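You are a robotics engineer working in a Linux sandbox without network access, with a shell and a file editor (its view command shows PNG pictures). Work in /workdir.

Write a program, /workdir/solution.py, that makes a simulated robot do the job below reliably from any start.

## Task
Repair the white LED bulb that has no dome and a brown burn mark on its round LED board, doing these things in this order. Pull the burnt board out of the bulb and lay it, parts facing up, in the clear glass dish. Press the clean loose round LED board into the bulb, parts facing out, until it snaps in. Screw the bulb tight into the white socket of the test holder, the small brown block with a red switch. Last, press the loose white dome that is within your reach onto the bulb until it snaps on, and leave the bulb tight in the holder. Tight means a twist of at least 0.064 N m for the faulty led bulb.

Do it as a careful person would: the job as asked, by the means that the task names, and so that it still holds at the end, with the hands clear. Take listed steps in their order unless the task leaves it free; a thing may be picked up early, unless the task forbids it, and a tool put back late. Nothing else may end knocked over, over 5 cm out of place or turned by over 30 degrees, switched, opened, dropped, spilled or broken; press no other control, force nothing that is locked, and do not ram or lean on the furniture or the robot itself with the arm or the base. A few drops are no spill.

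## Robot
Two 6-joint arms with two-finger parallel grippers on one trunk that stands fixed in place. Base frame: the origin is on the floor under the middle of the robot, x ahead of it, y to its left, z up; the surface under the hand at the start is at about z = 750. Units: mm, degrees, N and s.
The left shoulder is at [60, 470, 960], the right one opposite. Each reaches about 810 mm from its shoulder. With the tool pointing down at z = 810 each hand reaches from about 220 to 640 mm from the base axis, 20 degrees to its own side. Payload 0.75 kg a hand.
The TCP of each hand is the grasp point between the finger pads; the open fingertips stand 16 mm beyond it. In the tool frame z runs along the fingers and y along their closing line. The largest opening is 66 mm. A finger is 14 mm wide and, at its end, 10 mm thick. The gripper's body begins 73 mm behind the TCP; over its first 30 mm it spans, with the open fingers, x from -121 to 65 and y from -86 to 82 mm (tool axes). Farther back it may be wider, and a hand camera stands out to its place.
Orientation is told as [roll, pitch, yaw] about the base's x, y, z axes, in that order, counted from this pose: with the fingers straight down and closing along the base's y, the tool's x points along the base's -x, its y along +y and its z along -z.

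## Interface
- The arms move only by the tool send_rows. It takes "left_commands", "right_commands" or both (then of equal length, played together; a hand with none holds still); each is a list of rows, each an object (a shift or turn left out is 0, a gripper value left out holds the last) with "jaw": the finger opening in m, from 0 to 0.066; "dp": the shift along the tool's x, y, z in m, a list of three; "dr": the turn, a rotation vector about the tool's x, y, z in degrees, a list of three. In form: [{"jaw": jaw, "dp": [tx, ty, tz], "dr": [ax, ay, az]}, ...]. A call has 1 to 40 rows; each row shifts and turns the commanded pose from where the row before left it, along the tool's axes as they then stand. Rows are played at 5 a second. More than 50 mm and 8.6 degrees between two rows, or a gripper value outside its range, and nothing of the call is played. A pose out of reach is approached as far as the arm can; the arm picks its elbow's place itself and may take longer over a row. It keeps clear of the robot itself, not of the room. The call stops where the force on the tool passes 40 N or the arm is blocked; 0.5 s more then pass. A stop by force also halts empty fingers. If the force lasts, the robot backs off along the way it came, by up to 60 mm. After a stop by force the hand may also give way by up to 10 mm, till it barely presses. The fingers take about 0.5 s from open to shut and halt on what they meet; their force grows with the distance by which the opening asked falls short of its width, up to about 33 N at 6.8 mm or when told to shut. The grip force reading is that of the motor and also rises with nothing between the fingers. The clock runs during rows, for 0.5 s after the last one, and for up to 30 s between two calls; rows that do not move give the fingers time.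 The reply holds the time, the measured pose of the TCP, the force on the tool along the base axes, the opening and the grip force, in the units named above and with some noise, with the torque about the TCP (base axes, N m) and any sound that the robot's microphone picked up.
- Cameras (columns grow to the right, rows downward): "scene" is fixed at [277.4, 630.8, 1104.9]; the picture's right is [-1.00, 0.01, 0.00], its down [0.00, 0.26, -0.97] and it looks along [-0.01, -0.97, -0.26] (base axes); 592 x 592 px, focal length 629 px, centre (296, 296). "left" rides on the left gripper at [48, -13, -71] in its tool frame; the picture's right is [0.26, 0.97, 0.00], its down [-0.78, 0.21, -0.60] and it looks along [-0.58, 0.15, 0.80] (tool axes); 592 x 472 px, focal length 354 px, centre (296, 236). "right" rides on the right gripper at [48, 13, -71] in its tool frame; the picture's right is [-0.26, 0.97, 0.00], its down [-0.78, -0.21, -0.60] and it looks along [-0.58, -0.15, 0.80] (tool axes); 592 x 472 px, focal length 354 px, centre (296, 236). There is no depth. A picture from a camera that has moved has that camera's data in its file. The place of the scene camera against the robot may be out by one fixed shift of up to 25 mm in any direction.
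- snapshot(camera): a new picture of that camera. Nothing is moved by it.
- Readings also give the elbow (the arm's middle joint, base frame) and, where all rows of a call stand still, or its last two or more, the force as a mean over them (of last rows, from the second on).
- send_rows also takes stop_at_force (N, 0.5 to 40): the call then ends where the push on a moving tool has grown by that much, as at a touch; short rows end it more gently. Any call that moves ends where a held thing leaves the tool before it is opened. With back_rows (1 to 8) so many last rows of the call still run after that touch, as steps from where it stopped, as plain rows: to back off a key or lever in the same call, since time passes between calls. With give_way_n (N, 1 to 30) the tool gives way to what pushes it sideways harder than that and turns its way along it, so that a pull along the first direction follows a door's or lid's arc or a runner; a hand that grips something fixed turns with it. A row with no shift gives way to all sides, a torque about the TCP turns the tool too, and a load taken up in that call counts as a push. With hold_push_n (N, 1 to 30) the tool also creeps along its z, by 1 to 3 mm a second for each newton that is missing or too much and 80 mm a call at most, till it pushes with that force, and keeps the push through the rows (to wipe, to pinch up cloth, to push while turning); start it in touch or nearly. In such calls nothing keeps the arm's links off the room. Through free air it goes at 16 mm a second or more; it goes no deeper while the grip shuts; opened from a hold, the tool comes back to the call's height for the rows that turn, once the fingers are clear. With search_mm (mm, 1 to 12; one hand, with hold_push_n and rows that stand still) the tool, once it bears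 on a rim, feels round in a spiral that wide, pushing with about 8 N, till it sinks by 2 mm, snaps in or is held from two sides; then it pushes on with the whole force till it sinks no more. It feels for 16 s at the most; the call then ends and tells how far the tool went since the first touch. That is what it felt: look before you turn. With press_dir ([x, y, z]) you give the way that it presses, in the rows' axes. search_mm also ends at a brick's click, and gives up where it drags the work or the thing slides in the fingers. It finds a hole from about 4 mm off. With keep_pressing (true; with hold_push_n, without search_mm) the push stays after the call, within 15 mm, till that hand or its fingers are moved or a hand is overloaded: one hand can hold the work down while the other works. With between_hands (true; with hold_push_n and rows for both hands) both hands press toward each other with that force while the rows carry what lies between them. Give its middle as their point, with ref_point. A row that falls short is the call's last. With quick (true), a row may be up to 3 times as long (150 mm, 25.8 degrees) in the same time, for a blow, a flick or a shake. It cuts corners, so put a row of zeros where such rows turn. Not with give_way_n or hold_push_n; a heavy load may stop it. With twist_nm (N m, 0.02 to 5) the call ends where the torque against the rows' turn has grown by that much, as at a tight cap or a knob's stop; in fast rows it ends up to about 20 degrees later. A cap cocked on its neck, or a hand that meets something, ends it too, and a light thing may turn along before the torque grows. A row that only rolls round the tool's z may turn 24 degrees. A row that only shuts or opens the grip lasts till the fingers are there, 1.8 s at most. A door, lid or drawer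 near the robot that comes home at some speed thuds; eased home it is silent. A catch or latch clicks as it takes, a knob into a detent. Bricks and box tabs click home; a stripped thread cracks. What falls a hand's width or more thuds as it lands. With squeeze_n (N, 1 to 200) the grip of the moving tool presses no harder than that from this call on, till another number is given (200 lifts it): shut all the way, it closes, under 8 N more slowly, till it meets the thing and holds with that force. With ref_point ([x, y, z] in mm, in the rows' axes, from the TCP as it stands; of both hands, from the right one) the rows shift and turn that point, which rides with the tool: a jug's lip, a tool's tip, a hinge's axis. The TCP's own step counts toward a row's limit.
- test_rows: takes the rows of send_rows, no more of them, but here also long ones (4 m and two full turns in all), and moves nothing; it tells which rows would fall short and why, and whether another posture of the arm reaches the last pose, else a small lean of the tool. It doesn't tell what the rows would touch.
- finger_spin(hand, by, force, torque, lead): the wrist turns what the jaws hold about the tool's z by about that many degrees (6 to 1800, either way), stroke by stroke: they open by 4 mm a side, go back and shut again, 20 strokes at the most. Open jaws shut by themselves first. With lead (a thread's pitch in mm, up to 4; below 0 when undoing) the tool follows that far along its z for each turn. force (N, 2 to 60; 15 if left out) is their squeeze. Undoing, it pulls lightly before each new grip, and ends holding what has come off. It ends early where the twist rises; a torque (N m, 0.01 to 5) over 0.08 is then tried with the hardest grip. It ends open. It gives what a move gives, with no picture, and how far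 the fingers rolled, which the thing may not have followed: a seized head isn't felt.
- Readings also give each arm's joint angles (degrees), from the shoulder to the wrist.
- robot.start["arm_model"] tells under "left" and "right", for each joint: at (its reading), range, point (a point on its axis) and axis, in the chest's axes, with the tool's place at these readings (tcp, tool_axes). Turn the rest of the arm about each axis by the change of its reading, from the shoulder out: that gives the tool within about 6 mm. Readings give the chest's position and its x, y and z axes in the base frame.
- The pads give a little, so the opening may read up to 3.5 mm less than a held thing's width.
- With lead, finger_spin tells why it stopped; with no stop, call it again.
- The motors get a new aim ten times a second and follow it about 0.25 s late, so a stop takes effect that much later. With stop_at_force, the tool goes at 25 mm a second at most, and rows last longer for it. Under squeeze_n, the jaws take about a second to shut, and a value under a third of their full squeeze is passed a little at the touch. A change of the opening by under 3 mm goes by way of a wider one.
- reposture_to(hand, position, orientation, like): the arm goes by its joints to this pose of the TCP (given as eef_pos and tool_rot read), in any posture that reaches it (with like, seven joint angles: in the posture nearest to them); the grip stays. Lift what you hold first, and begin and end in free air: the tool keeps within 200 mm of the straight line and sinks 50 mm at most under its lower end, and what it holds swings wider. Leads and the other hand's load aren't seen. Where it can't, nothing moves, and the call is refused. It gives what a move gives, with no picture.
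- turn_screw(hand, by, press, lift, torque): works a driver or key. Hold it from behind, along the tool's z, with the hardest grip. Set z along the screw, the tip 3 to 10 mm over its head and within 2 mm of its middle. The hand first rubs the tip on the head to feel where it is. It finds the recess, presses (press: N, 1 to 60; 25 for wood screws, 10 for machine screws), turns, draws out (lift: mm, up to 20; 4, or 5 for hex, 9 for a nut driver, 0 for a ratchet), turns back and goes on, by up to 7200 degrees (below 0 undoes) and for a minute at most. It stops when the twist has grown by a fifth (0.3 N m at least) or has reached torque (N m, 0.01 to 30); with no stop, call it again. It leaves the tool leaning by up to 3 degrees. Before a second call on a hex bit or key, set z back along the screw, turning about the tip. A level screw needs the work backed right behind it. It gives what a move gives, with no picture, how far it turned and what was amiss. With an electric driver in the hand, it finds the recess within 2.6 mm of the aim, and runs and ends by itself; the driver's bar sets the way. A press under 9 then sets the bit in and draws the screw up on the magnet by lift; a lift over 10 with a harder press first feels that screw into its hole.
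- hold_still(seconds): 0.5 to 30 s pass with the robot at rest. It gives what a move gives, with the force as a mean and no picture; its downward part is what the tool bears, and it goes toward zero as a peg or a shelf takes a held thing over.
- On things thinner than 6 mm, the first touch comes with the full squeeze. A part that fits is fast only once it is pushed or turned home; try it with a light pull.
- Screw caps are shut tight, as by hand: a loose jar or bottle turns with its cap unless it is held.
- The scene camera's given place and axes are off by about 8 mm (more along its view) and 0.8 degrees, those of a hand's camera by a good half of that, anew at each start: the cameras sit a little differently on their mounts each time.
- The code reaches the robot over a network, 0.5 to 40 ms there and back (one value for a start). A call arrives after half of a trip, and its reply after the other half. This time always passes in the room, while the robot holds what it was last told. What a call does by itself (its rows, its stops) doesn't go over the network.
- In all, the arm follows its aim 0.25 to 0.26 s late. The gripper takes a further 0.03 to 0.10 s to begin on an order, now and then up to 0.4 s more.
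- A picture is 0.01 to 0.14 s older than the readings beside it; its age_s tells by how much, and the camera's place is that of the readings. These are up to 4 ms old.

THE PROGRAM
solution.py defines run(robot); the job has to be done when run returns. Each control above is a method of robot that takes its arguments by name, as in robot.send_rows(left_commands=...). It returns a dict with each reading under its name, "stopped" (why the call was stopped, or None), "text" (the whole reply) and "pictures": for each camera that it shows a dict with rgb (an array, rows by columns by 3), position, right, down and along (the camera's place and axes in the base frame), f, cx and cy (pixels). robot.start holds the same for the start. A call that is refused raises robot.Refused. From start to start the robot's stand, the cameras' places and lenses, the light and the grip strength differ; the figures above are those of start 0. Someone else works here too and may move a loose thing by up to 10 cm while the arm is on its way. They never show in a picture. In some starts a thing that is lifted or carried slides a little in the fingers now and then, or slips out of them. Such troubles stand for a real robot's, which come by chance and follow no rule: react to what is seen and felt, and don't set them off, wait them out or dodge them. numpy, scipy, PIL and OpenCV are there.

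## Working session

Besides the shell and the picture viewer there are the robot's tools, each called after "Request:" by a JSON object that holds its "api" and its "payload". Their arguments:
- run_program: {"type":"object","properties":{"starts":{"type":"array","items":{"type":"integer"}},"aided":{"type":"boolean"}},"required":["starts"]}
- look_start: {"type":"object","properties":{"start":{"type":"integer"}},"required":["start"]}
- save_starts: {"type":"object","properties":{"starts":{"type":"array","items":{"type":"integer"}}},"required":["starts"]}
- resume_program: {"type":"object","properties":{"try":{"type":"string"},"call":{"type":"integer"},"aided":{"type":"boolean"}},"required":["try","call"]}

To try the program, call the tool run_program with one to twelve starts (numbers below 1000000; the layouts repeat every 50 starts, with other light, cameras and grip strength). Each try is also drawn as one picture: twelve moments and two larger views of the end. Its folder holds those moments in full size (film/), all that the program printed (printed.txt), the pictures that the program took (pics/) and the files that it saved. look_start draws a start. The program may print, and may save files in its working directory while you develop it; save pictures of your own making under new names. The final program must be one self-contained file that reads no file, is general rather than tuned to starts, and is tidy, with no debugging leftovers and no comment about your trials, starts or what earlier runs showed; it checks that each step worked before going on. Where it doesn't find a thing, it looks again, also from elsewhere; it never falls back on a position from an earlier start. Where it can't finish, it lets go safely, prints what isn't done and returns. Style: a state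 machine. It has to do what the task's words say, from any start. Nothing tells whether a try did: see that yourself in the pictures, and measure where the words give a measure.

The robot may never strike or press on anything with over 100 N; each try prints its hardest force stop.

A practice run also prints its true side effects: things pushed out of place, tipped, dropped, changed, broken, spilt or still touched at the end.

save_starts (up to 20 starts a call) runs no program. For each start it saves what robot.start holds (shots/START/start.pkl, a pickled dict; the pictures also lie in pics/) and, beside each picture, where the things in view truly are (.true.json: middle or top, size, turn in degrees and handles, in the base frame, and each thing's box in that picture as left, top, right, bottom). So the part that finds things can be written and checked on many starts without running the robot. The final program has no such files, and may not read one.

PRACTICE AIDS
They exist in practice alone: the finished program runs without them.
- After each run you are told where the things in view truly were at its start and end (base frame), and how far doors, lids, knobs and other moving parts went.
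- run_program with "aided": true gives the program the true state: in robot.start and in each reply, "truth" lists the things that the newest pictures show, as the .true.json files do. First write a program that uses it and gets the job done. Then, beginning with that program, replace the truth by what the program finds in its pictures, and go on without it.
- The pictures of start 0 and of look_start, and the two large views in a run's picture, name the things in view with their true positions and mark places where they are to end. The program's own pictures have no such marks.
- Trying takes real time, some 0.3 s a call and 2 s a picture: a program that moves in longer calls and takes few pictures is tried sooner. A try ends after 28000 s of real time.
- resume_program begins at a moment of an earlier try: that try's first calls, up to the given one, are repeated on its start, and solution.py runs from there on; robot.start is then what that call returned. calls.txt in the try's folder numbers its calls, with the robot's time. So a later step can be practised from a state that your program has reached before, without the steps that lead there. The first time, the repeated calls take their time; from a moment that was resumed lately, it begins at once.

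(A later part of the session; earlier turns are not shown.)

```bash
cd /workdir; ls; ls src dev runs; wc -l src/* dev/*; cat src/a_geometry.py src/b_arm.py
```

```text
an3.py
an4.py
ba.py
chk.py
chk2.py
crop.py
dev
fit.py
grid.py
kin.py
mont.py
pics
runs
sheet.py
shots
solution.py
src
start0
t.py
tab.py
v
dev:
base.py
base2.py
common.py
e1.py
e10.py
e11.py
e12.py
e13.py
e2.py
e3.py
e4.py
e5.py
e6.py
e7.py
e8.py
e9.py
off.py
rec.py

runs:
002_start1
004_start0
005_start0
005_start3
006_start0
006_start3
007_start3
008_start0
008_start1
008_start2
008_start3
008_start4
008_start5
009_start0
010_start0
011_start0
012_start0
013_start0
014_start0
015_start0
016_start0
017_start0
018_start0

src:
a_geometry.py
b_arm.py
c_calibration.py
d_vision.py
   82 src/a_geometry.py
  247 src/b_arm.py
  184 src/c_calibration.py
  102 src/d_vision.py
   40 dev/base.py
   66 dev/base2.py
   27 dev/common.py
   18 dev/e1.py
   28 dev/e10.py
   23 dev/e11.py
   21 dev/e12.py
   15 dev/e13.py
   19 dev/e2.py
   16 dev/e3.py
   29 dev/e4.py
   18 dev/e5.py
   45 dev/e6.py
   42 dev/e7.py
    8 dev/e8.py
   24 dev/e9.py
   53 dev/off.py
   28 dev/rec.py
 1135 total
from dataclasses import dataclass, field

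import cv2
import numpy as np
from scipy import ndimage
from scipy.optimize import least_squares
from scipy.spatial import cKDTree
from scipy.spatial.transform import Rotation

# ---------------------------------------------------------------------------
# Geometry (mm; radians unless a name or a call says degrees)
# ---------------------------------------------------------------------------
EX, EY, UP = np.eye(3)
TOOL_DOWN = np.diag([-1.0, 1.0, -1.0])
rad, deg, norm = np.radians, np.degrees, np.linalg.norm


class Trouble(Exception):
    """A step did not work; the state machine decides how to go on."""


def turn(vector):
    return cv2.Rodrigues(np.asarray(vector, float))[0]


def turn_vector(matrix):
    return Rotation.from_matrix(matrix).as_rotvec()


def skew(v):
    return np.cross(np.eye(3), np.asarray(v)[..., None, :])


def unit(v):
    return v / norm(v, axis=-1, keepdims=True)


def wrap(angle):
    return (angle + np.pi) % (2 * np.pi) - np.pi


def heading(angle):
    return np.stack([np.cos(angle), np.sin(angle), np.zeros_like(angle)], -1)


def bearing(v):
    return np.arctan2(v[1], v[0])


def tool_axes(camera_side, lean=0.0):
    """Fingers down, the hand's camera toward a bearing, the wrist leaning to that side."""
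    return turn(UP * (camera_side + np.pi)) @ turn(-EY * lean) @ TOOL_DOWN


@dataclass
class Pose:
    p: np.ndarray
    R: np.ndarray = field(default_factory=lambda: np.eye(3))

    def __matmul__(self, other):
        return Pose(self.p + self.R @ other.p, self.R @ other.R)

    def inverse(self):
        return Pose(-self.R.T @ self.p, self.R.T)

    def place(self, points):
        return np.asarray(points, float) @ self.R.T + self.p

    def shifted(self, shift):
        return Pose(self.p + shift, self.R)

    def toward(self, other, part):
        swing = turn_vector(other.R @ self.R.T)
        return Pose(self.p + part * (other.p - self.p), turn(part * swing) @ self.R)

    def gap(self, other):
        """Distance in mm and angle in degrees to another pose."""
        return norm(other.p - self.p), deg(norm(turn_vector(other.R @ self.R.T)))

    @property
    def tilt(self):
        return deg(np.arccos(np.clip(self.R[2, 2], -1, 1)))


# ---------------------------------------------------------------------------
# Arms
# ---------------------------------------------------------------------------
JAW_OPEN = 66.0
JOINT_LOW = rad([-170, -85, 8, -170, -100, -170])
JOINT_HIGH = rad([170, 79, 160, 170, 123, 170])
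FRICTION_BAND = rad([0.15, 1.05, 0.33, 0.16, 0.18, 0.1])
STIFFNESS = np.array([43.0, 265.0, 227.0, 10.4, 37.0, 10.4]) * 1000
ROW_MM, ROW_DEG, ROWS_PER_CALL = 48.0, 8.2, 40


class Chain:
    """Kinematics of one arm: waist, shoulder, elbow and a roll-pitch-roll wrist."""

    def __init__(self, start, hand):
        model = start["arm_model"][hand]
        points = np.array(model["point"])
        self.shoulder = points[1] + start["chest position"]
        self.upper = norm(points[3] - points[1])
        self.fore = norm(points[5] - points[3])
        self.hand = norm(model["tcp"] - points[5])
        self.mirror = np.sign(model["axis"][0][2])

    def frames(self, q):
        """The tool's pose, and a point and the direction of each joint's axis."""
        waist = turn(UP * q[0])
        elbow = self.shoulder + self.upper * waist @ [np.sin(q[1]), 0, np.cos(q[1])]
        fore = waist @ turn(EY * (q[1] + q[2]))
        wrist = elbow + self.fore * fore[:, 2]
        rolled = fore @ turn(UP * q[3])
        tool = rolled @ turn(EY * q[4]) @ turn(UP * q[5])
        points = np.array([self.shoulder, self.shoulder, elbow, wrist, wrist, wrist])
        axes = np.array([UP, waist[:, 1], waist[:, 1], fore[:, 2], rolled[:, 1], tool[:, 2]])
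        return Pose(wrist + self.hand * tool[:, 2], tool), points, axes

    def forward(self, q):
        return self.frames(q)[0]

    def jacobian(self, q, point):
        _, points, axes = self.frames(q)
        return np.vstack([np.cross(axes, point - points).T, axes.T])

    def inverse(self, pose, near):
        """Joint angles for a pose, with the wrist posture that is nearest to `near`."""
        reach = pose.p - self.hand * pose.R[:, 2] - self.shoulder
        cosine = (reach @ reach - self.upper ** 2 - self.fore ** 2) / (2 * self.upper * self.fore)
        elbow = np.arccos(np.clip(cosine, -1, 1))
        shoulder = np.arctan2(norm(reach[:2]), reach[2]) - np.arctan2(
            self.fore * np.sin(elbow), self.upper + self.fore * np.cos(elbow))
        waist = bearing(reach)
        rest = (turn(UP * waist) @ turn(EY * (shoulder + elbow))).T @ pose.R
        roll, pitch = bearing(rest[:, 2]), np.arccos(np.clip(rest[2, 2], -1, 1))
        if abs(wrap(roll - near[3])) > np.pi / 2:
            roll, pitch = wrap(roll + np.pi), -pitch
        spin = bearing((turn(UP * roll) @ turn(EY * pitch)).T @ rest[:, 0])
        return np.array([waist, shoulder, elbow, roll, pitch, spin])


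def within_limits(q):
    return bool(np.all(q >= JOINT_LOW) and np.all(q <= JOINT_HIGH))


@dataclass
class View:
    """A picture with the pose of its camera (x right, y down, z along)."""
    rgb: np.ndarray
    f: float
    centre: np.ndarray
    camera: Pose
    arm: "Arm" = None
    joints: np.ndarray = None
    width: float = JAW_OPEN

    def project(self, points):
        local = (np.asarray(points, float) - self.camera.p) @ self.camera.R
        return self.centre - 0.5 + self.f * local[..., :2] / np.maximum(local[..., 2:], 1.0)

    def rays(self, pixels):
        flat = (np.asarray(pixels, float) + 0.5 - self.centre) / self.f
        return unit(np.concatenate([flat, np.ones_like(flat[..., :1])], -1) @ self.camera.R.T)

    def on_level(self, pixels, z):
        rays = self.rays(pixels)
        return self.camera.p + rays * (z - self.camera.p[2]) / np.minimum(rays[..., 2:], -1e-3)


def make_view(picture):
    axes = np.array([picture["right"], picture["down"], picture["along"]]).T
    camera = Pose(np.array(picture["position"], float), Rotation.from_matrix(axes).as_matrix())
    return View(np.asarray(picture["rgb"]), picture["f"], np.array([picture["cx"], picture["cy"]]), camera)


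class Rig:
    """The robot and its latest readings."""

    def __init__(self, robot):
        self.robot = robot
        self.readings = robot.start

    def call(self, control, **arguments):
        try:
            self.readings = getattr(self.robot, control)(**arguments)
        except self.robot.Refused as refusal:
            raise Trouble(f"{control} was refused: {refusal}") from None
        return self.readings


class Arm:
    """One arm in calibrated coordinates: true joint angles are the readings plus `offsets`."""

    def __init__(self, rig, hand):
        self.rig, self.hand = rig, hand
        self.chain = Chain(rig.robot.start, hand)
        self.offsets = np.zeros(6)
        self.bias = np.zeros(6)
        self.jaw = JAW_OPEN
        self.command = self.read_pose()
        camera = self.command.inverse() @ make_view(rig.robot.start["pictures"][hand]).camera
        self.mount = camera

    def reading(self, name):
        return self.rig.readings[f"{self.hand}_{name}"]

    def read_pose(self):
        axes = Rotation.from_euler("xyz", self.reading("tool_rot"), degrees=True).as_matrix()
        return Pose(np.array(self.reading("eef_pos"), float), axes @ TOOL_DOWN)

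    def read_joints(self):
        forearm_roll = rad(self.reading("joint angles")[4]) * self.chain.mirror
        return self.chain.inverse(self.read_pose(), [0, 0, 0, forearm_roll])

    @property
    def joints(self):
        return self.read_joints() + self.offsets

    @property
    def pose(self):
        return self.chain.forward(self.joints)

    @property
    def width(self):
        return float(self.reading("width"))

    @property
    def force(self):
        return np.array(self.reading("ft_force"), float)

    def solve(self, pose):
        """Joint angles for a true pose with the forearm upright, or None out of reach."""
        q = self.chain.inverse(pose, np.zeros(6))
        return q if within_limits(q - self.offsets) else None

    def look(self):
        view = make_view(self.rig.robot.snapshot(camera=self.hand)["pictures"][self.hand])
        view.arm, view.joints, view.width = self, self.read_joints(), self.width
        view.camera = self.pose @ self.mount
        return view

    def send(self, poses, **options):
        """Play commanded poses, one row each. Returns the reason of a stop, if there was one."""
        for first in range(0, len(poses), ROWS_PER_CALL):
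            rows, before = [], self.command
            for pose in poses[first:first + ROWS_PER_CALL]:
                step = before.inverse() @ pose
                rows.append({"jaw": self.jaw / 1000, "dp": (step.p / 1000).round(7).tolist(),
                             "dr": deg(turn_vector(step.R)).round(5).tolist()})
                before = pose
            stopped = self.rig.call("send_rows", **{f"{self.hand}_commands": rows}, **options)["stopped"]
            self.command = self.read_pose() if stopped else before
            if stopped:
                return stopped
        return None

    def follow(self, path, step=30.0, **options):
        """Play a path of true joint angles; each moving joint is led by its friction."""
        poses, last = [], self.joints
        for q in path:
            lead = FRICTION_BAND * np.clip((q - last) / rad(0.05), -1, 1)
            aim = np.clip(q - self.offsets + self.bias + lead, JOINT_LOW - rad(3), JOINT_HIGH + rad(2))
            before, pose = (poses or [self.command])[-1], self.chain.forward(aim)
            distance, angle = before.gap(pose)
            count = int(np.ceil(max(distance / min(step, ROW_MM), angle / ROW_DEG, 0.1)))
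            poses += [before.toward(pose, (k + 1) / count) for k in range(count)]
            last = q
        return self.send(poses, **options)

    def line(self, goal, step):
        """Joint angles along the straight way to a true pose."""
        start, q = self.pose, self.joints
        distance, angle = start.gap(goal)
        count = int(np.ceil(max(distance / step, angle / 6.0, 0.1)))
        path = []
        for k in range(count):
            q = self.chain.inverse(start.toward(goal, (k + 1) / count), q)
            path.append(q)
        if not within_limits(path[-1] - self.offsets):
            raise Trouble(f"the {self.hand} hand cannot reach its goal")
        return path

    def swing(self, goal):
        """Joint angles along the straight way in joint space to a true pose."""
        start, end = self.joints, self.solve(goal)
        if end is None:
            raise Trouble(f"the {self.hand} hand cannot reach its goal")
        count = int(np.ceil(max(self.pose.gap(goal)[0] / 30, np.abs(end - start).max() / rad(6), 0.1)))
        return [start + (end - start) * (k + 1) / count for k in range(count)]

    def reposture(self, q):
        """Go by the joints to true joint angles; the commanded pose is then known exactly."""
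        aim = q - self.offsets + self.bias
        self.command = self.chain.forward(aim)
        angles = Rotation.from_matrix(self.command.R @ TOOL_DOWN).as_euler("xyz", degrees=True)
        like = np.insert(deg(aim) * np.where([1, 0, 0, 1, 0, 1], self.chain.mirror, 1), 2, 0.0)
        self.rig.call("reposture_to", hand=self.hand, position=self.command.p.tolist(),
                      orientation=angles.tolist(), like=like.tolist())

    def go(self, path, step=45.0, **options):
        stopped = self.follow(path, step, **options)
        if stopped:
            raise Trouble(f"the {self.hand} hand was stopped: {stopped}")

    def move(self, goal, step=25.0):
        self.go(self.line(goal, step))

    def settle(self, goal, across=0.6, height=1.0, tries=10):
        """Bring the tool to a true pose against the joints' friction. Returns the miss."""
        for _ in range(tries):
            miss = goal.p - self.pose.p
            if norm(miss[:2]) < across and abs(miss[2]) < height and self.pose.gap(goal)[1] < 0.8:
                break
            before = self.joints
            wanted = self.chain.inverse(goal, before)
            self.go([wanted])
            asked, went = wanted - before, self.joints - before
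            driven = np.abs(asked) > rad(0.05)
            gain = np.where(went * np.sign(asked) > rad(0.05), 0.7, 1.0)
            self.bias += np.where(driven, gain, 0.5) * np.clip(asked - went, -rad(0.6), rad(0.6))
        return goal.p - self.pose.p

    def rest(self, rows=1):
        self.send([self.command] * rows)

    def grip(self, width, **options):
        self.jaw = float(np.clip(width, 0, JAW_OPEN))
        return self.send([self.command] * 2, **options)
```

```bash
cd /workdir; cat src/c_calibration.py src/d_vision.py
```

```text
# ---------------------------------------------------------------------------
# Self-calibration: joint offsets and camera mounts from overlapping pictures
# ---------------------------------------------------------------------------
TABLE_GUESS = 750.0
PARAMETER_SPREAD = np.r_[rad([1.0, 1.0, 1.0, 4.0, 4.0, 4.0]), [3.5] * 3, rad([0.4] * 3)]
READING_SPREAD = np.r_[[0.3] * 3, rad([0.05] * 3)]
FINGER_HULL = np.array([[x * w, y, z] for x in (-1, 1) for w, z, ys in
                        ((5, 16, (0, 3)), (31, -48, (4, 26)), (31, -58, (4, 26))) for y in ys], float)


def finger_mask(view, grow):
    """Pixels that the hand's own fingers may cover, widened by `grow` pixels."""
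    mask = np.zeros(view.rgb.shape[:2], np.uint8)
    if view.arm is None:
        return mask > 0
    inside = View(view.rgb, view.f, view.centre, view.arm.mount)
    for side in (-1, 1):
        corners = inside.project((FINGER_HULL + EY * view.width / 2) * [1, side, 1])
        cv2.fillConvexPoly(mask, cv2.convexHull(corners.round().astype(np.int32)), 1)
    return cv2.dilate(mask, cv2.getStructuringElement(cv2.MORPH_ELLIPSE, (2 * grow + 1,) * 2)) > 0


def find_features(view):
    grey = cv2.cvtColor(view.rgb, cv2.COLOR_RGB2GRAY).astype(np.float32)
    stretched = (255 * np.clip(np.log((grey + 8) / 20) / np.log(263 / 20), 0, 1)).astype(np.uint8)
    sift = cv2.SIFT_create(1500, contrastThreshold=0.012, enable_precise_upscale=True)
    keys, descriptors = sift.detectAndCompute(stretched, (~finger_mask(view, 16)).astype(np.uint8))
    if descriptors is None:
        return np.zeros((0, 3)), np.zeros((0, 128), np.float32)
    spots = np.array([(*key.pt, key.size) for key in keys])
    return spots, np.sqrt(descriptors / descriptors.sum(1, keepdims=True))


def match_pair(view_a, features_a, view_b, features_b):
    """Index pairs of features that look alike and agree with one camera motion."""
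    (spots_a, look_a), (spots_b, look_b) = features_a, features_b
    if min(len(spots_a), len(spots_b)) < 15:
        return []
    distance = np.sqrt(np.maximum(2 - 2 * look_a @ look_b.T, 0))
    rows, best = np.arange(len(distance)), distance.argmin(1)
    two = np.partition(distance, 1, axis=1)
    a = rows[(two[:, 0] < 0.8 * two[:, 1]) & (distance.argmin(0)[best] == rows)]
    b = best[a]
    across = np.cross(view_a.rays(spots_a[a, :2]), view_b.rays(spots_b[b, :2]))
    apart = np.abs(unit(across) @ (view_a.camera.p - view_b.camera.p))
    keep = (apart < 70) & (norm(spots_a[a, :2] - spots_b[b, :2], axis=1) > 2)
    a, b = a[keep], b[keep]
    if len(a) < 14:
        return []
    flat_a, flat_b = ((s[:, :2] + 0.5 - v.centre) / v.f for s, v in ((spots_a[a], view_a), (spots_b[b], view_b)))
    _, agree = cv2.findEssentialMat(flat_a, flat_b, np.eye(3), cv2.USAC_FAST, 0.999, 1.0 / view_a.f, 300)
    if agree is None or agree.sum() < 12:
        return []
    return list(zip(a[agree.ravel() > 0], b[agree.ravel() > 0]))


def find_tracks(views):
    """Sightings as rows of (view, point, column, row, size)."""
    features = [find_features(view) for view in views]
    parent = {}

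    def root(node):
        while parent.setdefault(node, node) != node:
            parent[node] = node = parent[parent[node]]
        return node

    for i, view in enumerate(views):
        for j in range(i):
            for a, b in match_pair(view, features[i], views[j], features[j]):
                parent[root((i, a))] = root((j, b))
    groups = {}
    for node in list(parent):
        groups.setdefault(root(node), []).append(node)
    tracks = [g for g in groups.values() if len({i for i, _ in g}) == len(g)]
    return np.array([(i, n, *features[i][0][k]) for n, g in enumerate(tracks) for i, k in g]).reshape(-1, 5)


def sum_by(index, values, count):
    total = np.zeros((count,) + values.shape[1:])
    np.add.at(total, index, values)
    return total


class Calibration:
    """Bundle adjustment of the cameras' poses, tied to the arms' models and to a level bench."""

    def __init__(self, arms, views):
        self.arms, self.views = arms, views
        self.given_mounts = [arm.mount for arm in arms]
        self.parameters = np.zeros((len(arms), 12))
        self.table = TABLE_GUESS
        seen = find_tracks(views)
        if len(seen) < 200:
            raise Trouble("the pictures have too little in common to calibrate the arms")
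        self.view_of, self.point_of = seen[:, 0].astype(int), seen[:, 1].astype(int)
        self.pixels, self.trust = seen[:, 2:4], 1 / (0.3 ** 2 * (1 + (seen[:, 4] / 6) ** 2))
        self.points = self.triangulate()
        self.errors = None
        for step in range(36):
            self.improve(max(0.6, 30 * 0.8 ** step), max(1.0, 30 * 0.85 ** step))

    def triangulate(self):
        rays = np.zeros((len(self.pixels), 3))
        for i, view in enumerate(self.views):
            rays[self.view_of == i] = view.rays(self.pixels[self.view_of == i])
        origins = np.array([view.camera.p for view in self.views])[self.view_of]
        weights = np.eye(3) - rays[:, :, None] * rays[:, None] + 0.003 * np.outer(UP, UP)
        anchors = origins + rays * (self.table - origins[:, 2:]) / np.minimum(rays[:, 2:], -0.2)
        count = self.point_of.max() + 1
        return np.linalg.solve(sum_by(self.point_of, weights, count),
                               sum_by(self.point_of, weights @ anchors[..., None], count))[..., 0]

    def model_terms(self, normal, gradient):
        """Add the ties between each camera pose and its arm's model, and the models' priors."""
        first = 6 * len(self.views)
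        for i, view in enumerate(self.views):
            arm = view.arm
            q = view.joints + arm.offsets
            tool = arm.chain.forward(q)
            expected = tool @ arm.mount
            miss = np.r_[view.camera.p - expected.p, turn_vector(view.camera.R @ expected.R.T)] / READING_SPREAD
            slope = np.zeros((6, len(gradient)))
            slope[:, 6 * i:6 * i + 6] = np.eye(6)
            column = first + 12 * self.arms.index(arm)
            slope[:, column:column + 6] = -arm.chain.jacobian(q, expected.p)
            slope[:, column + 6:column + 12] = -np.kron(np.eye(2), tool.R)
            slope /= READING_SPREAD[:, None]
            normal += slope.T @ slope
            gradient += slope.T @ miss
        priors = np.r_[np.tile(PARAMETER_SPREAD, len(self.arms)), 5.0] ** -2
        normal[first:, first:] += np.diag(priors)
        gradient[first:] += priors * np.r_[self.parameters.ravel(), self.table - TABLE_GUESS]

    def improve(self, pixel_scale, level_scale):
        """One robust Gauss-Newton step, with the points eliminated."""
        views, points = len(self.views), len(self.points)
        axes = np.array([view.camera.R for view in self.views])[self.view_of]
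        f = np.array([view.f for view in self.views])[self.view_of, None]
        centres = np.array([view.centre for view in self.views])[self.view_of] - 0.5
        offset = self.points[self.point_of] - np.array([view.camera.p for view in self.views])[self.view_of]
        local = np.einsum("nji,nj->ni", axes, offset)
        depth = np.maximum(local[:, 2:], 20.0)
        miss = centres + f * local[:, :2] / depth - self.pixels
        self.errors = norm(miss, axis=1)
        weight = (self.trust * (local[:, 2] > 20) / (1 + (self.errors / pixel_scale) ** 2))[:, None, None]
        lens = np.concatenate([np.broadcast_to(np.eye(2), (len(f), 2, 2)), -(local[:, :2] / depth)[..., None]], 2)
        by_point = (f / depth)[..., None] * lens @ axes.transpose(0, 2, 1)
        by_view = np.concatenate([-by_point, by_point @ skew(offset)], 2)
        point_t, view_t = weight * by_point.transpose(0, 2, 1), weight * by_view.transpose(0, 2, 1)

        size = 6 * views + self.parameters.size + 1
        normal, gradient = np.zeros((size, size)), np.zeros(size)
        for i, block in enumerate(sum_by(self.view_of, view_t @ by_view, views)):
            normal[6 * i:6 * i + 6, 6 * i:6 * i + 6] = block
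        gradient[:6 * views] = sum_by(self.view_of, view_t @ miss[..., None], views).ravel()
        point_normal = sum_by(self.point_of, point_t @ by_point, points) + 1e-4 * np.eye(3)
        point_gradient = sum_by(self.point_of, point_t @ miss[..., None], points)[..., 0]
        link = np.zeros((size, points, 3))
        link[:6 * views].reshape(views, 6, points, 3)[self.view_of, :, self.point_of] = view_t @ by_point

        height = self.points[:, 2] - self.table
        level = 0.1 / (1 + (height / (2 * level_scale)) ** 2) ** 2 / level_scale ** 2
        point_normal[:, 2, 2] += level
        point_gradient[:, 2] += level * height
        link[-1, :, 2] = -level
        normal[-1, -1] += level.sum()
        gradient[-1] -= level @ height
        self.model_terms(normal, gradient)

        spread = np.linalg.inv(point_normal)
        reduced = np.einsum("anj,njk->ank", link, spread, optimize=True).reshape(size, -1)
        link = link.reshape(size, -1)
        change = -np.linalg.solve(normal - reduced @ link.T, gradient - reduced @ point_gradient.ravel())
        pull = point_gradient + (change @ link).reshape(points, 3)
        self.points -= np.clip(np.einsum("nij,nj->ni", spread, pull), -100, 100)
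        for view, step in zip(self.views, change[:6 * views].reshape(views, 6)):
            view.camera = Pose(view.camera.p + step[:3], turn(step[3:]) @ view.camera.R)
        self.parameters += change[6 * views:-1].reshape(-1, 12)
        self.table += change[-1]
        for arm, given, values in zip(self.arms, self.given_mounts, self.parameters):
            arm.offsets = values[:6].copy()
            arm.mount = Pose(given.p + values[6:9], turn(values[9:]) @ given.R)


# ---------------------------------------------------------------------------
# The parts. A board's frame lies on its upper face with the notch toward -x;
# the bulb's and the socket's lie in their rims, the dome's in its opening.
# ---------------------------------------------------------------------------
BOARD_RADIUS, BOARD_THICKNESS = 26.4, 2.0
NOTCH_END, NOTCH_HALF_WIDTH = -19.3, 2.8
CAPACITOR, CAPACITOR_RADIUS, CAPACITOR_HEIGHT = np.array([-12.0, -2.6, 0.0]), 4.0, 11.3
INDUCTOR = np.array([-8.9, -12.3, 0.0])
BULB_RADIUS, BULB_MOUTH, BULB_HEIGHT, BOARD_DEPTH = 29.2, 27.7, 73.0, 1.2
SOCKET_RADIUS, SOCKET_BORE, SOCKET_HEIGHT = 19.5, 14.0, 50.0
DOME_RADIUS, DOME_SKIRT, DOME_HEIGHT = 29.0, 4.0, 37.0


def ring(radius, z=0.0, count=90, dark_outside=True):
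    """Rows of (point, direction toward the dark side) on a circle."""
    out = heading(np.arange(count) * 2 * np.pi / count)
    return np.hstack([radius * out + z * UP, out if dark_outside else -out])


def board_edges(z=0.0):
    rim = ring(BOARD_RADIUS, z)
    rim = rim[(rim[:, 0] > 0) | (np.abs(rim[:, 1]) > NOTCH_HALF_WIDTH + 1)]
    sides = [[x, side * NOTCH_HALF_WIDTH, z, 0, -side, 0]
             for side in (-1, 1) for x in np.linspace(NOTCH_END - 1, 1.5 - BOARD_RADIUS, 6)]
    return np.vstack([rim, sides, [[NOTCH_END, y, z, -1, 0, 0] for y in (-1.5, 0, 1.5)]])


BOARD_EDGES = board_edges()
RIM_EDGES = np.vstack([ring(BULB_RADIUS), ring(BULB_MOUTH, dark_outside=False)])
BULB_EDGES = np.vstack([RIM_EDGES, board_edges(-BOARD_DEPTH)])
SOCKET_EDGES = np.vstack([ring(SOCKET_BORE, dark_outside=False), ring(SOCKET_RADIUS, count=45)])


# ---------------------------------------------------------------------------
# Fitting outlines to pictures
# ---------------------------------------------------------------------------
def lightness(view):
    grey = view.rgb.astype(np.float32).mean(2)
    return cv2.GaussianBlur(np.sqrt(grey + 4), (0, 0), 0.6)


def sample(image, pixels):
    return ndimage.map_coordinates(image, [pixels[..., 1], pixels[..., 0]], order=1, cval=np.nan)


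def find_edges(view, light, points, darkward, pose, reach):
    """Near each outline point, the step from light to dark: (pixel, normal, strength)."""
    pixels = view.project(pose.place(points))
    along = view.project(pose.place(points + 0.1 * np.cross(UP, darkward))) - pixels
    across = view.project(pose.place(points + 0.1 * darkward)) - pixels
    normals = unit(along[:, ::-1] * [1, -1])
    normals *= np.sign((normals * across).sum(1))[:, None]
    span = max(1.5, reach * view.f / norm(pose.p - view.camera.p))
    steps = np.arange(-span - 1, span + 1.01, 0.5)
    profiles = sample(light, pixels[:, None] + steps[:, None] * normals[:, None])
    drop = profiles[:, :-2] - profiles[:, 2:]
    whole = np.isfinite(drop).all(1)
    drop = np.nan_to_num(drop)
    best = np.clip((drop * (1 - 0.4 * (steps[1:-1] / span) ** 2)).argmax(1), 1, drop.shape[1] - 2)
    before, peak, after = (drop[np.arange(len(drop)), best + k] for k in (-1, 0, 1))
    fine = np.clip((after - before) / np.maximum(2 * (2 * peak - before - after), 1e-6), -1, 1)
    found = pixels + (steps[best + 1] + 0.5 * fine)[:, None] * normals
    return found, normals, np.where(whole, np.clip(peak - 0.3, 0, 1), np.nan)


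def fit_outline(views, edges, guess, spread, reaches=(3.0, 2.0, 1.0, 0.7), hidden=None):
    """The pose that lays an outline on the pictures' edges, and the share of it that they bear out.

    `spread` tells how far the guess may be out: x, y, z in mm, then turns about them in degrees.
    """
    lights = [np.where(finger_mask(view, 4), np.nan, lightness(view)) for view in views]
    spread = np.r_[spread[:3], rad(spread[3:])]
    change = np.zeros(6)

    def moved(values):
        return Pose(guess.p + values[:3], turn(values[3:]) @ guess.R)

    for reach in reaches:
        seen = []
        for view, light in zip(views, lights):
            rows = edges(view, moved(change)) if callable(edges) else edges
            found, normals, strength = find_edges(view, light, rows[:, :3], rows[:, 3:], moved(change), reach)
            use = np.isfinite(strength)
            seen.append((view, rows[use, :3], found[use], normals[use], strength[use]))
        strength = np.concatenate([entry[4] for entry in seen])
        if len(strength) < 15:
            return guess, 0.0

        def misses(values):
            pose = moved(values)
            return np.concatenate([((view.project(pose.place(points)) - found) * normals).sum(1)
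                                   for view, points, found, normals, _ in seen])

        for _ in range(6):
            miss = misses(change)
            slope = np.stack([misses(change + 1e-4 * e) - miss for e in np.eye(6)], 1) / 1e-4
            weight = strength / (1 + (miss / (0.7 * reach)) ** 2) ** 2 / 0.8 ** 2
            normal = slope.T @ (weight[:, None] * slope) + np.diag(spread ** -2)
            change -= np.linalg.solve(normal, slope.T @ (weight * miss) + change / spread ** 2)
    return moved(change), float(np.mean((strength > 0.2) & (np.abs(misses(change)) < 1.0)))
```

```bash
cd /workdir; cat dev/rec.py dev/common.py dev/off.py; echo ------; cat dev/e10.py; echo -----; cat dev/e11.py; cat mont.py
```

```text
# ---- development recorder
import pickle, os, glob, sys
np.set_printoptions(precision=1, suppress=True, linewidth=220)
class Recorder:
    def __init__(s, robot): s.r=robot; s.start=robot.start; s.Refused=robot.Refused; s.n=0; s.T={t['name']:t for t in robot.start.get('truth',[])}; s.verbose=False
    def __getattr__(s, n):
        def f(**k):
            s.n+=1
            r=getattr(s.r,n)(**k); s.T.update({t['name']:t for t in r.get('truth',[])})
            open('replies.txt','a').write(f"#{s.n} {n} { {a:(b if not a.endswith('commands') else len(b)) for a,b in k.items()} }\n{r.get('text','')}\n")
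            return r
        return f
class P_(pickle.Pickler):
    def persistent_id(s,o):
        if isinstance(o,Recorder): return 'robot'
        if isinstance(o,type) and globals().get(o.__name__) is o and o.__module__==Pose.__module__: return o.__name__
def save(robot,name,obj):
    with open(f'{name}.pkl','wb') as f: P_(f).dump((robot.n,robot.T,obj))
    print('saved',name,'at call',robot.n)
def restore(robot,run,name):
    class U_(pickle.Unpickler):
        def persistent_load(s,i): return robot if i=='robot' else globals()[i]
    robot.n,robot.T,obj=U_(open(glob.glob(f'/workdir/runs/{run}*/{name}.pkl')[0],'rb')).load()
    return obj
def tr(robot,*names):
    return ' '.join(f"{n.split()[0][:3]}{n.split()[-1]}={robot.T[n]['centre']} t{robot.T[n].get('tilt')} y{robot.T[n].get('yaw')}" for n in names)
SURVEY=[(290,170,1010,0,22,0),(340,30,960,-15,18,25),(400,120,930,0,-5,-20),(330,90,920,25,10,-60),
        (380,220,950,-25,20,40),(330,150,900,-10,5,65),(390,60,900,-35,0,-10),(400,200,990,10,25,-35),(300,230,930,0,0,0),(400,140,890,-20,-25,10)]
def spose(arm,s):
    m=-arm.chain.mirror
    x,y,z,r,p,w=s
    return Pose(np.array([x,m*y,z],float),Rotation.from_euler('xyz',[m*r,p,m*w],degrees=True).as_matrix()@TOOL_DOWN)
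park=(280,380,1000,0,0,0)
def survey(robot):
    rig=Rig(robot); L,R=Arm(rig,'left'),Arm(rig,'right')
    L.go(L.swing(spose(L,park)))
    views=[]
    for a in (R,L):
        for s in SURVEY:
            g=spose(a,s); a.go(a.swing(g)); a.rest(); views.append(a.look())
        a.go(a.swing(spose(a,park)))
    c=Calibration([L,R],views)
    print('table',c.table,deg(L.offsets),deg(R.offsets),L.mount.p,R.mount.p)
    save(robot,'cal',(rig,L,R,c.table,views))
    return rig,L,R,c.table,views
TIP=np.array([3.45,0,16])
def find(views,edges,guess):
    best=[]
    for dx in (-6,-3,0,3,6):
        for dy in (-6,-3,0,3,6):
            best.append(fit_outline(views,edges,guess.shifted([dx,dy,0]),np.array([3,3,1,.01,.01,3])))
    return max(best,key=lambda b:b[1])
def sound(rig): return [l for l in rig.readings['text'].splitlines() if 'sound' in l.lower() or 'click' in l.lower() or 'hear' in l.lower()]
# offline helpers
import pickle, glob, time, sys
import numpy as np
np.set_printoptions(precision=2, suppress=True, linewidth=220)
src=''.join(open(f).read() for f in sorted(glob.glob('/workdir/src/[a-z]_*.py')))
open('/tmp/lib.py','w').write(src)
sys.path.insert(0,'/tmp')
from lib import *
class Fake:
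    class Refused(Exception): pass
    def __init__(s,run):
        s.d=pickle.load(open(glob.glob(f'/workdir/runs/{run}*/log.pkl')[0],'rb')); s.start=s.d['start']; s.log=s.d['log']; s.cur=None
    def snapshot(s,camera): return s.cur
def load(run):
    f=Fake(run); rig=Rig(f); A={h:Arm(rig,h) for h in('left','right')}; views=[]
    T={t['name']:t for t in f.start.get('truth',[])}
    for n,k,r in f.log:
        T.update({t['name']:t for t in r.get('truth',[])})
        if n=='snapshot':
            if k['camera']=='scene': continue
            f.cur=r; v=A[k['camera']].look(); v.truth={t['name']:t for t in r.get('truth',[])}; views.append(v)
        elif 'left_eef_pos' in r: rig.readings=r
    return f,A,views,T
class FArm:
    pass
def loadv(run):
    d=pickle.load(open(glob.glob(f'/workdir/runs/{run}*/views.pkl')[0],'rb')); V=[]
    for x in d['views']:
        a=FArm(); a.mount=Pose(*x['mount']); a.hand=x['hand']
        v=View(x['rgb'],x['f'],x['centre'],Pose(*x['camera']),a,x['joints'],x['width']); v.name=x.get('name'); V.append(v)
    return d,V
def rect(v,c,half,res,R=np.eye(3)):
    g=np.arange(-half,half,res)+res/2
    P=c+(g[None,:,None]*R[:,0]-g[:,None,None]*R[:,1])
    m=v.project(P).astype(np.float32)
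    return cv2.remap(v.rgb,m[...,0],m[...,1],cv2.INTER_CUBIC)
def sheet(ims,cols,name='v/m.png'):
    ims=list(ims)
    while len(ims)%cols: ims.append(ims[0]*0)
    cv2.imwrite('/workdir/'+name,np.vstack([np.hstack(ims[i:i+cols]) for i in range(0,len(ims),cols)])[...,::-1])
def grid(im,half,res,step=5):
    im=im.copy(); n=im.shape[0]
    for k in range(-int(half//step),int(half//step)+1):
        p=int(round(n/2+k*step/res)); col=(255,0,0) if k==0 else (0,200,0)
        if 0<=p<n: im[p,::3]=col; im[::3,p]=col
    return im
def zoom(v,c,half,size,curves=(),gamma=1):
    u=v.project(c); s=size/(2*half); o=np.round(u-half).astype(int)
    im=cv2.warpAffine(v.rgb,np.array([[s,0,(-o[0]+.5)*s-.5],[0,s,(-o[1]+.5)*s-.5]]),(size,size),flags=cv2.INTER_CUBIC)
    im=(255*(im/255.)**gamma).astype(np.uint8)
    for P in curves:
        for p in (v.project(P)-o+.5)*s-.5: cv2.circle(im,tuple(np.round(p).astype(int)),1,(255,0,0),-1)
    return im
------
def run(robot):
    robot=Recorder(robot)
    rig,L,R,table,B=restore(robot,'012_start0','pulled')
    Rm=tool_axes(rad(-72),rad(22))
    def grasp(P,h): return Pose(P.place(CAPACITOR+UP*h)-Rm@TIP,Rm)
    def inhand(P):
        v=R.look(); Q,s=fit_outline([v],BOARD_EDGES,R.pose@P,np.array([2,2,2,4,4,4])); H=R.pose.inverse()@Q
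        print('in hand',(P.inverse()@H).p,deg(turn_vector((P.inverse()@H).R)),round(s,2)); return H
    H0=grasp(Pose(np.zeros(3)),3).inverse()
    D=np.array([320,-254.5,table])
    R.move(R.pose.shifted([0,-80,10])); R.move(Pose(D+UP*45)@H0.inverse()); R.rest(); H=inhand(H0)
    R.move(Pose(D+UP*12)@H.inverse(),6); print(R.settle(Pose(D+UP*10)@H.inverse()))
    for k in range(10):
        R.send([R.command.shifted(-UP*1.5)]); print(k,(R.pose@H).p-D,R.force)
    R.grip(24); R.move(R.pose.shifted(UP*50),8); R.jaw=66; R.rest(); R.look(); print(tr(robot,'faulty led board','glass dish'))
    R.move(grasp(B,70)); R.rest(); v=R.look(); B,s=find([v],RIM_EDGES,B); B,s=fit_outline([v],RIM_EDGES,B,np.array([2,2,2,3,3,.1]));print('rim',B.p,s,deg(turn_vector(B.R)),tr(robot,'faulty led bulb'))
    N=Pose(np.array([298.7,-154.4,table+2]))
    R.move(grasp(N,130)); R.move(grasp(N,55)); R.rest(); v=R.look(); N,s=find([v],BOARD_EDGES,N); print(N.p,s)
    R.jaw=24; print(R.settle(grasp(N,20))); R.move(grasp(N,3),3); print(R.settle(grasp(N,3))); R.grip(0); print(R.width)
    R.move(R.pose.shifted(UP*100),15); H=inhand(H0)
    R.move(B.shifted(UP*20)@H.inverse(),15); print(R.settle(B.shifted(UP*6)@H.inverse())); H=inhand(H); L.look()
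    print(tr(robot,'new led board','faulty led bulb'))
    save(robot,'above',(rig,L,R,table,B,H))
    R.move(B.shifted(UP*0)@H.inverse(),1.5); print(R.settle(B.shifted(UP*0)@H.inverse()),sound(rig)); inhand(H);print(tr(robot,'new led board','faulty led bulb'))
    for k in range(10):
        R.send([R.command.shifted(-UP*2)]); print(k,(B.inverse()@R.pose@H).p,R.force,sound(rig))
    inhand(H); L.look(); print(tr(robot,'new led board','faulty led bulb'))
    save(robot,'pressed',(rig,L,R,table,B,H))
-----
def run(robot):
    robot=Recorder(robot)
    rig,L,R,table,B,H=restore(robot,'013_start0','above')
    robot.n=217; rig.readings=robot.start
    B=Pose(np.array([321.,-61.3,823.4]),turn(UP*rad(-4))); S=Pose(np.array([499.3,145,799.8]))
    L.jaw=0; L.bias=rad([0,.2,.4,0,.2,0.]); L.reposture(L.joints-rad([0,.3,0,0,0,0]))
    def inhand(P):
        v=L.look(); Q,s=fit_outline([v],BULB_EDGES,L.pose@P,np.array([2,2,2,4,4,4])); H=L.pose.inverse()@Q
        print('in hand',(P.inverse()@H).p,deg(turn_vector((P.inverse()@H).R)),round(s,2),tr(robot,'faulty led bulb')); return H
    H=inhand(L.pose.inverse()@B)
    L.move(L.pose.shifted([0,40,30]),12); L.move(L.pose.shifted([0,30,45]),12); H=inhand(H)
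    yaw=turn(UP*rad(-10))@Pose(B.p,B.R).R; yaw=turn(UP*bearing(yaw[:,0]))
    def at(h): return Pose(S.p+UP*(73+h),yaw)@H.inverse()
    L.move(at(25),20); print(L.settle(at(6))); H=inhand(H); robot.snapshot(camera='scene')
    save(robot,'over',(rig,L,R,table,S,H,yaw))
    for k in range(16):
        L.follow([L.chain.inverse(at(3-2*k),L.joints)]); print(k,(L.pose@H).p-S.p-UP*73,L.force,sound(rig))
        if (L.pose@H).p[2]-S.p[2]-73>3-2*k+6: break
    inhand(H); robot.snapshot(camera='scene')
    save(robot,'in',(rig,L,R,table,S,H,yaw))
    for k in range(4):
        r=rig.call('finger_spin',hand='left',by=360,lead=3.6,torque=0.075)
        print([l for l in r['text'].splitlines() if not l.startswith(('right_','chest','left_el','left_mean'))]); L.look(); print(tr(robot,'faulty led bulb','bulb test holder'))
import sys,cv2,numpy as np,glob,os
# usage: mont.py run cols scale n1 n2 ...
run=sys.argv[1]; cols=int(sys.argv[2]); sc=float(sys.argv[3])
d=glob.glob(f'runs/{run}*')[0]
fs=sorted(glob.glob(d+'/pics/*.png'))
if len(sys.argv)>4 and sys.argv[4][0]=='L':
    a=sys.argv[4][1:].split(':'); fs=fs[-int(a[0]):(-int(a[1]) if len(a)>1 else None)]
elif len(sys.argv)>4:
    sel=[]
    for a in sys.argv[4:]:
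        if '-' in a:
            lo,hi=map(int,a.split('-')); sel+=[f for f in fs if lo<=int(os.path.basename(f).split('_')[0])<=hi]
        else: sel+=[f for f in fs if int(os.path.basename(f).split('_')[0])==int(a)]
    fs=sel
ims=[]
for f in fs:
    im=cv2.imread(f)
    if im.shape[0]>472: im=im[-472:]
    im=cv2.resize(im,None,fx=sc,fy=sc,interpolation=cv2.INTER_AREA if sc<1 else cv2.INTER_CUBIC)
    cv2.putText(im,os.path.basename(f)[:-4],(5,18),0,.55,(0,255,0),2); ims.append(im)
while len(ims)%cols: ims.append(ims[0]*0)
cv2.imwrite('v/m.png',np.vstack([np.hstack(ims[i:i+cols]) for i in range(0,len(ims),cols)]))
```

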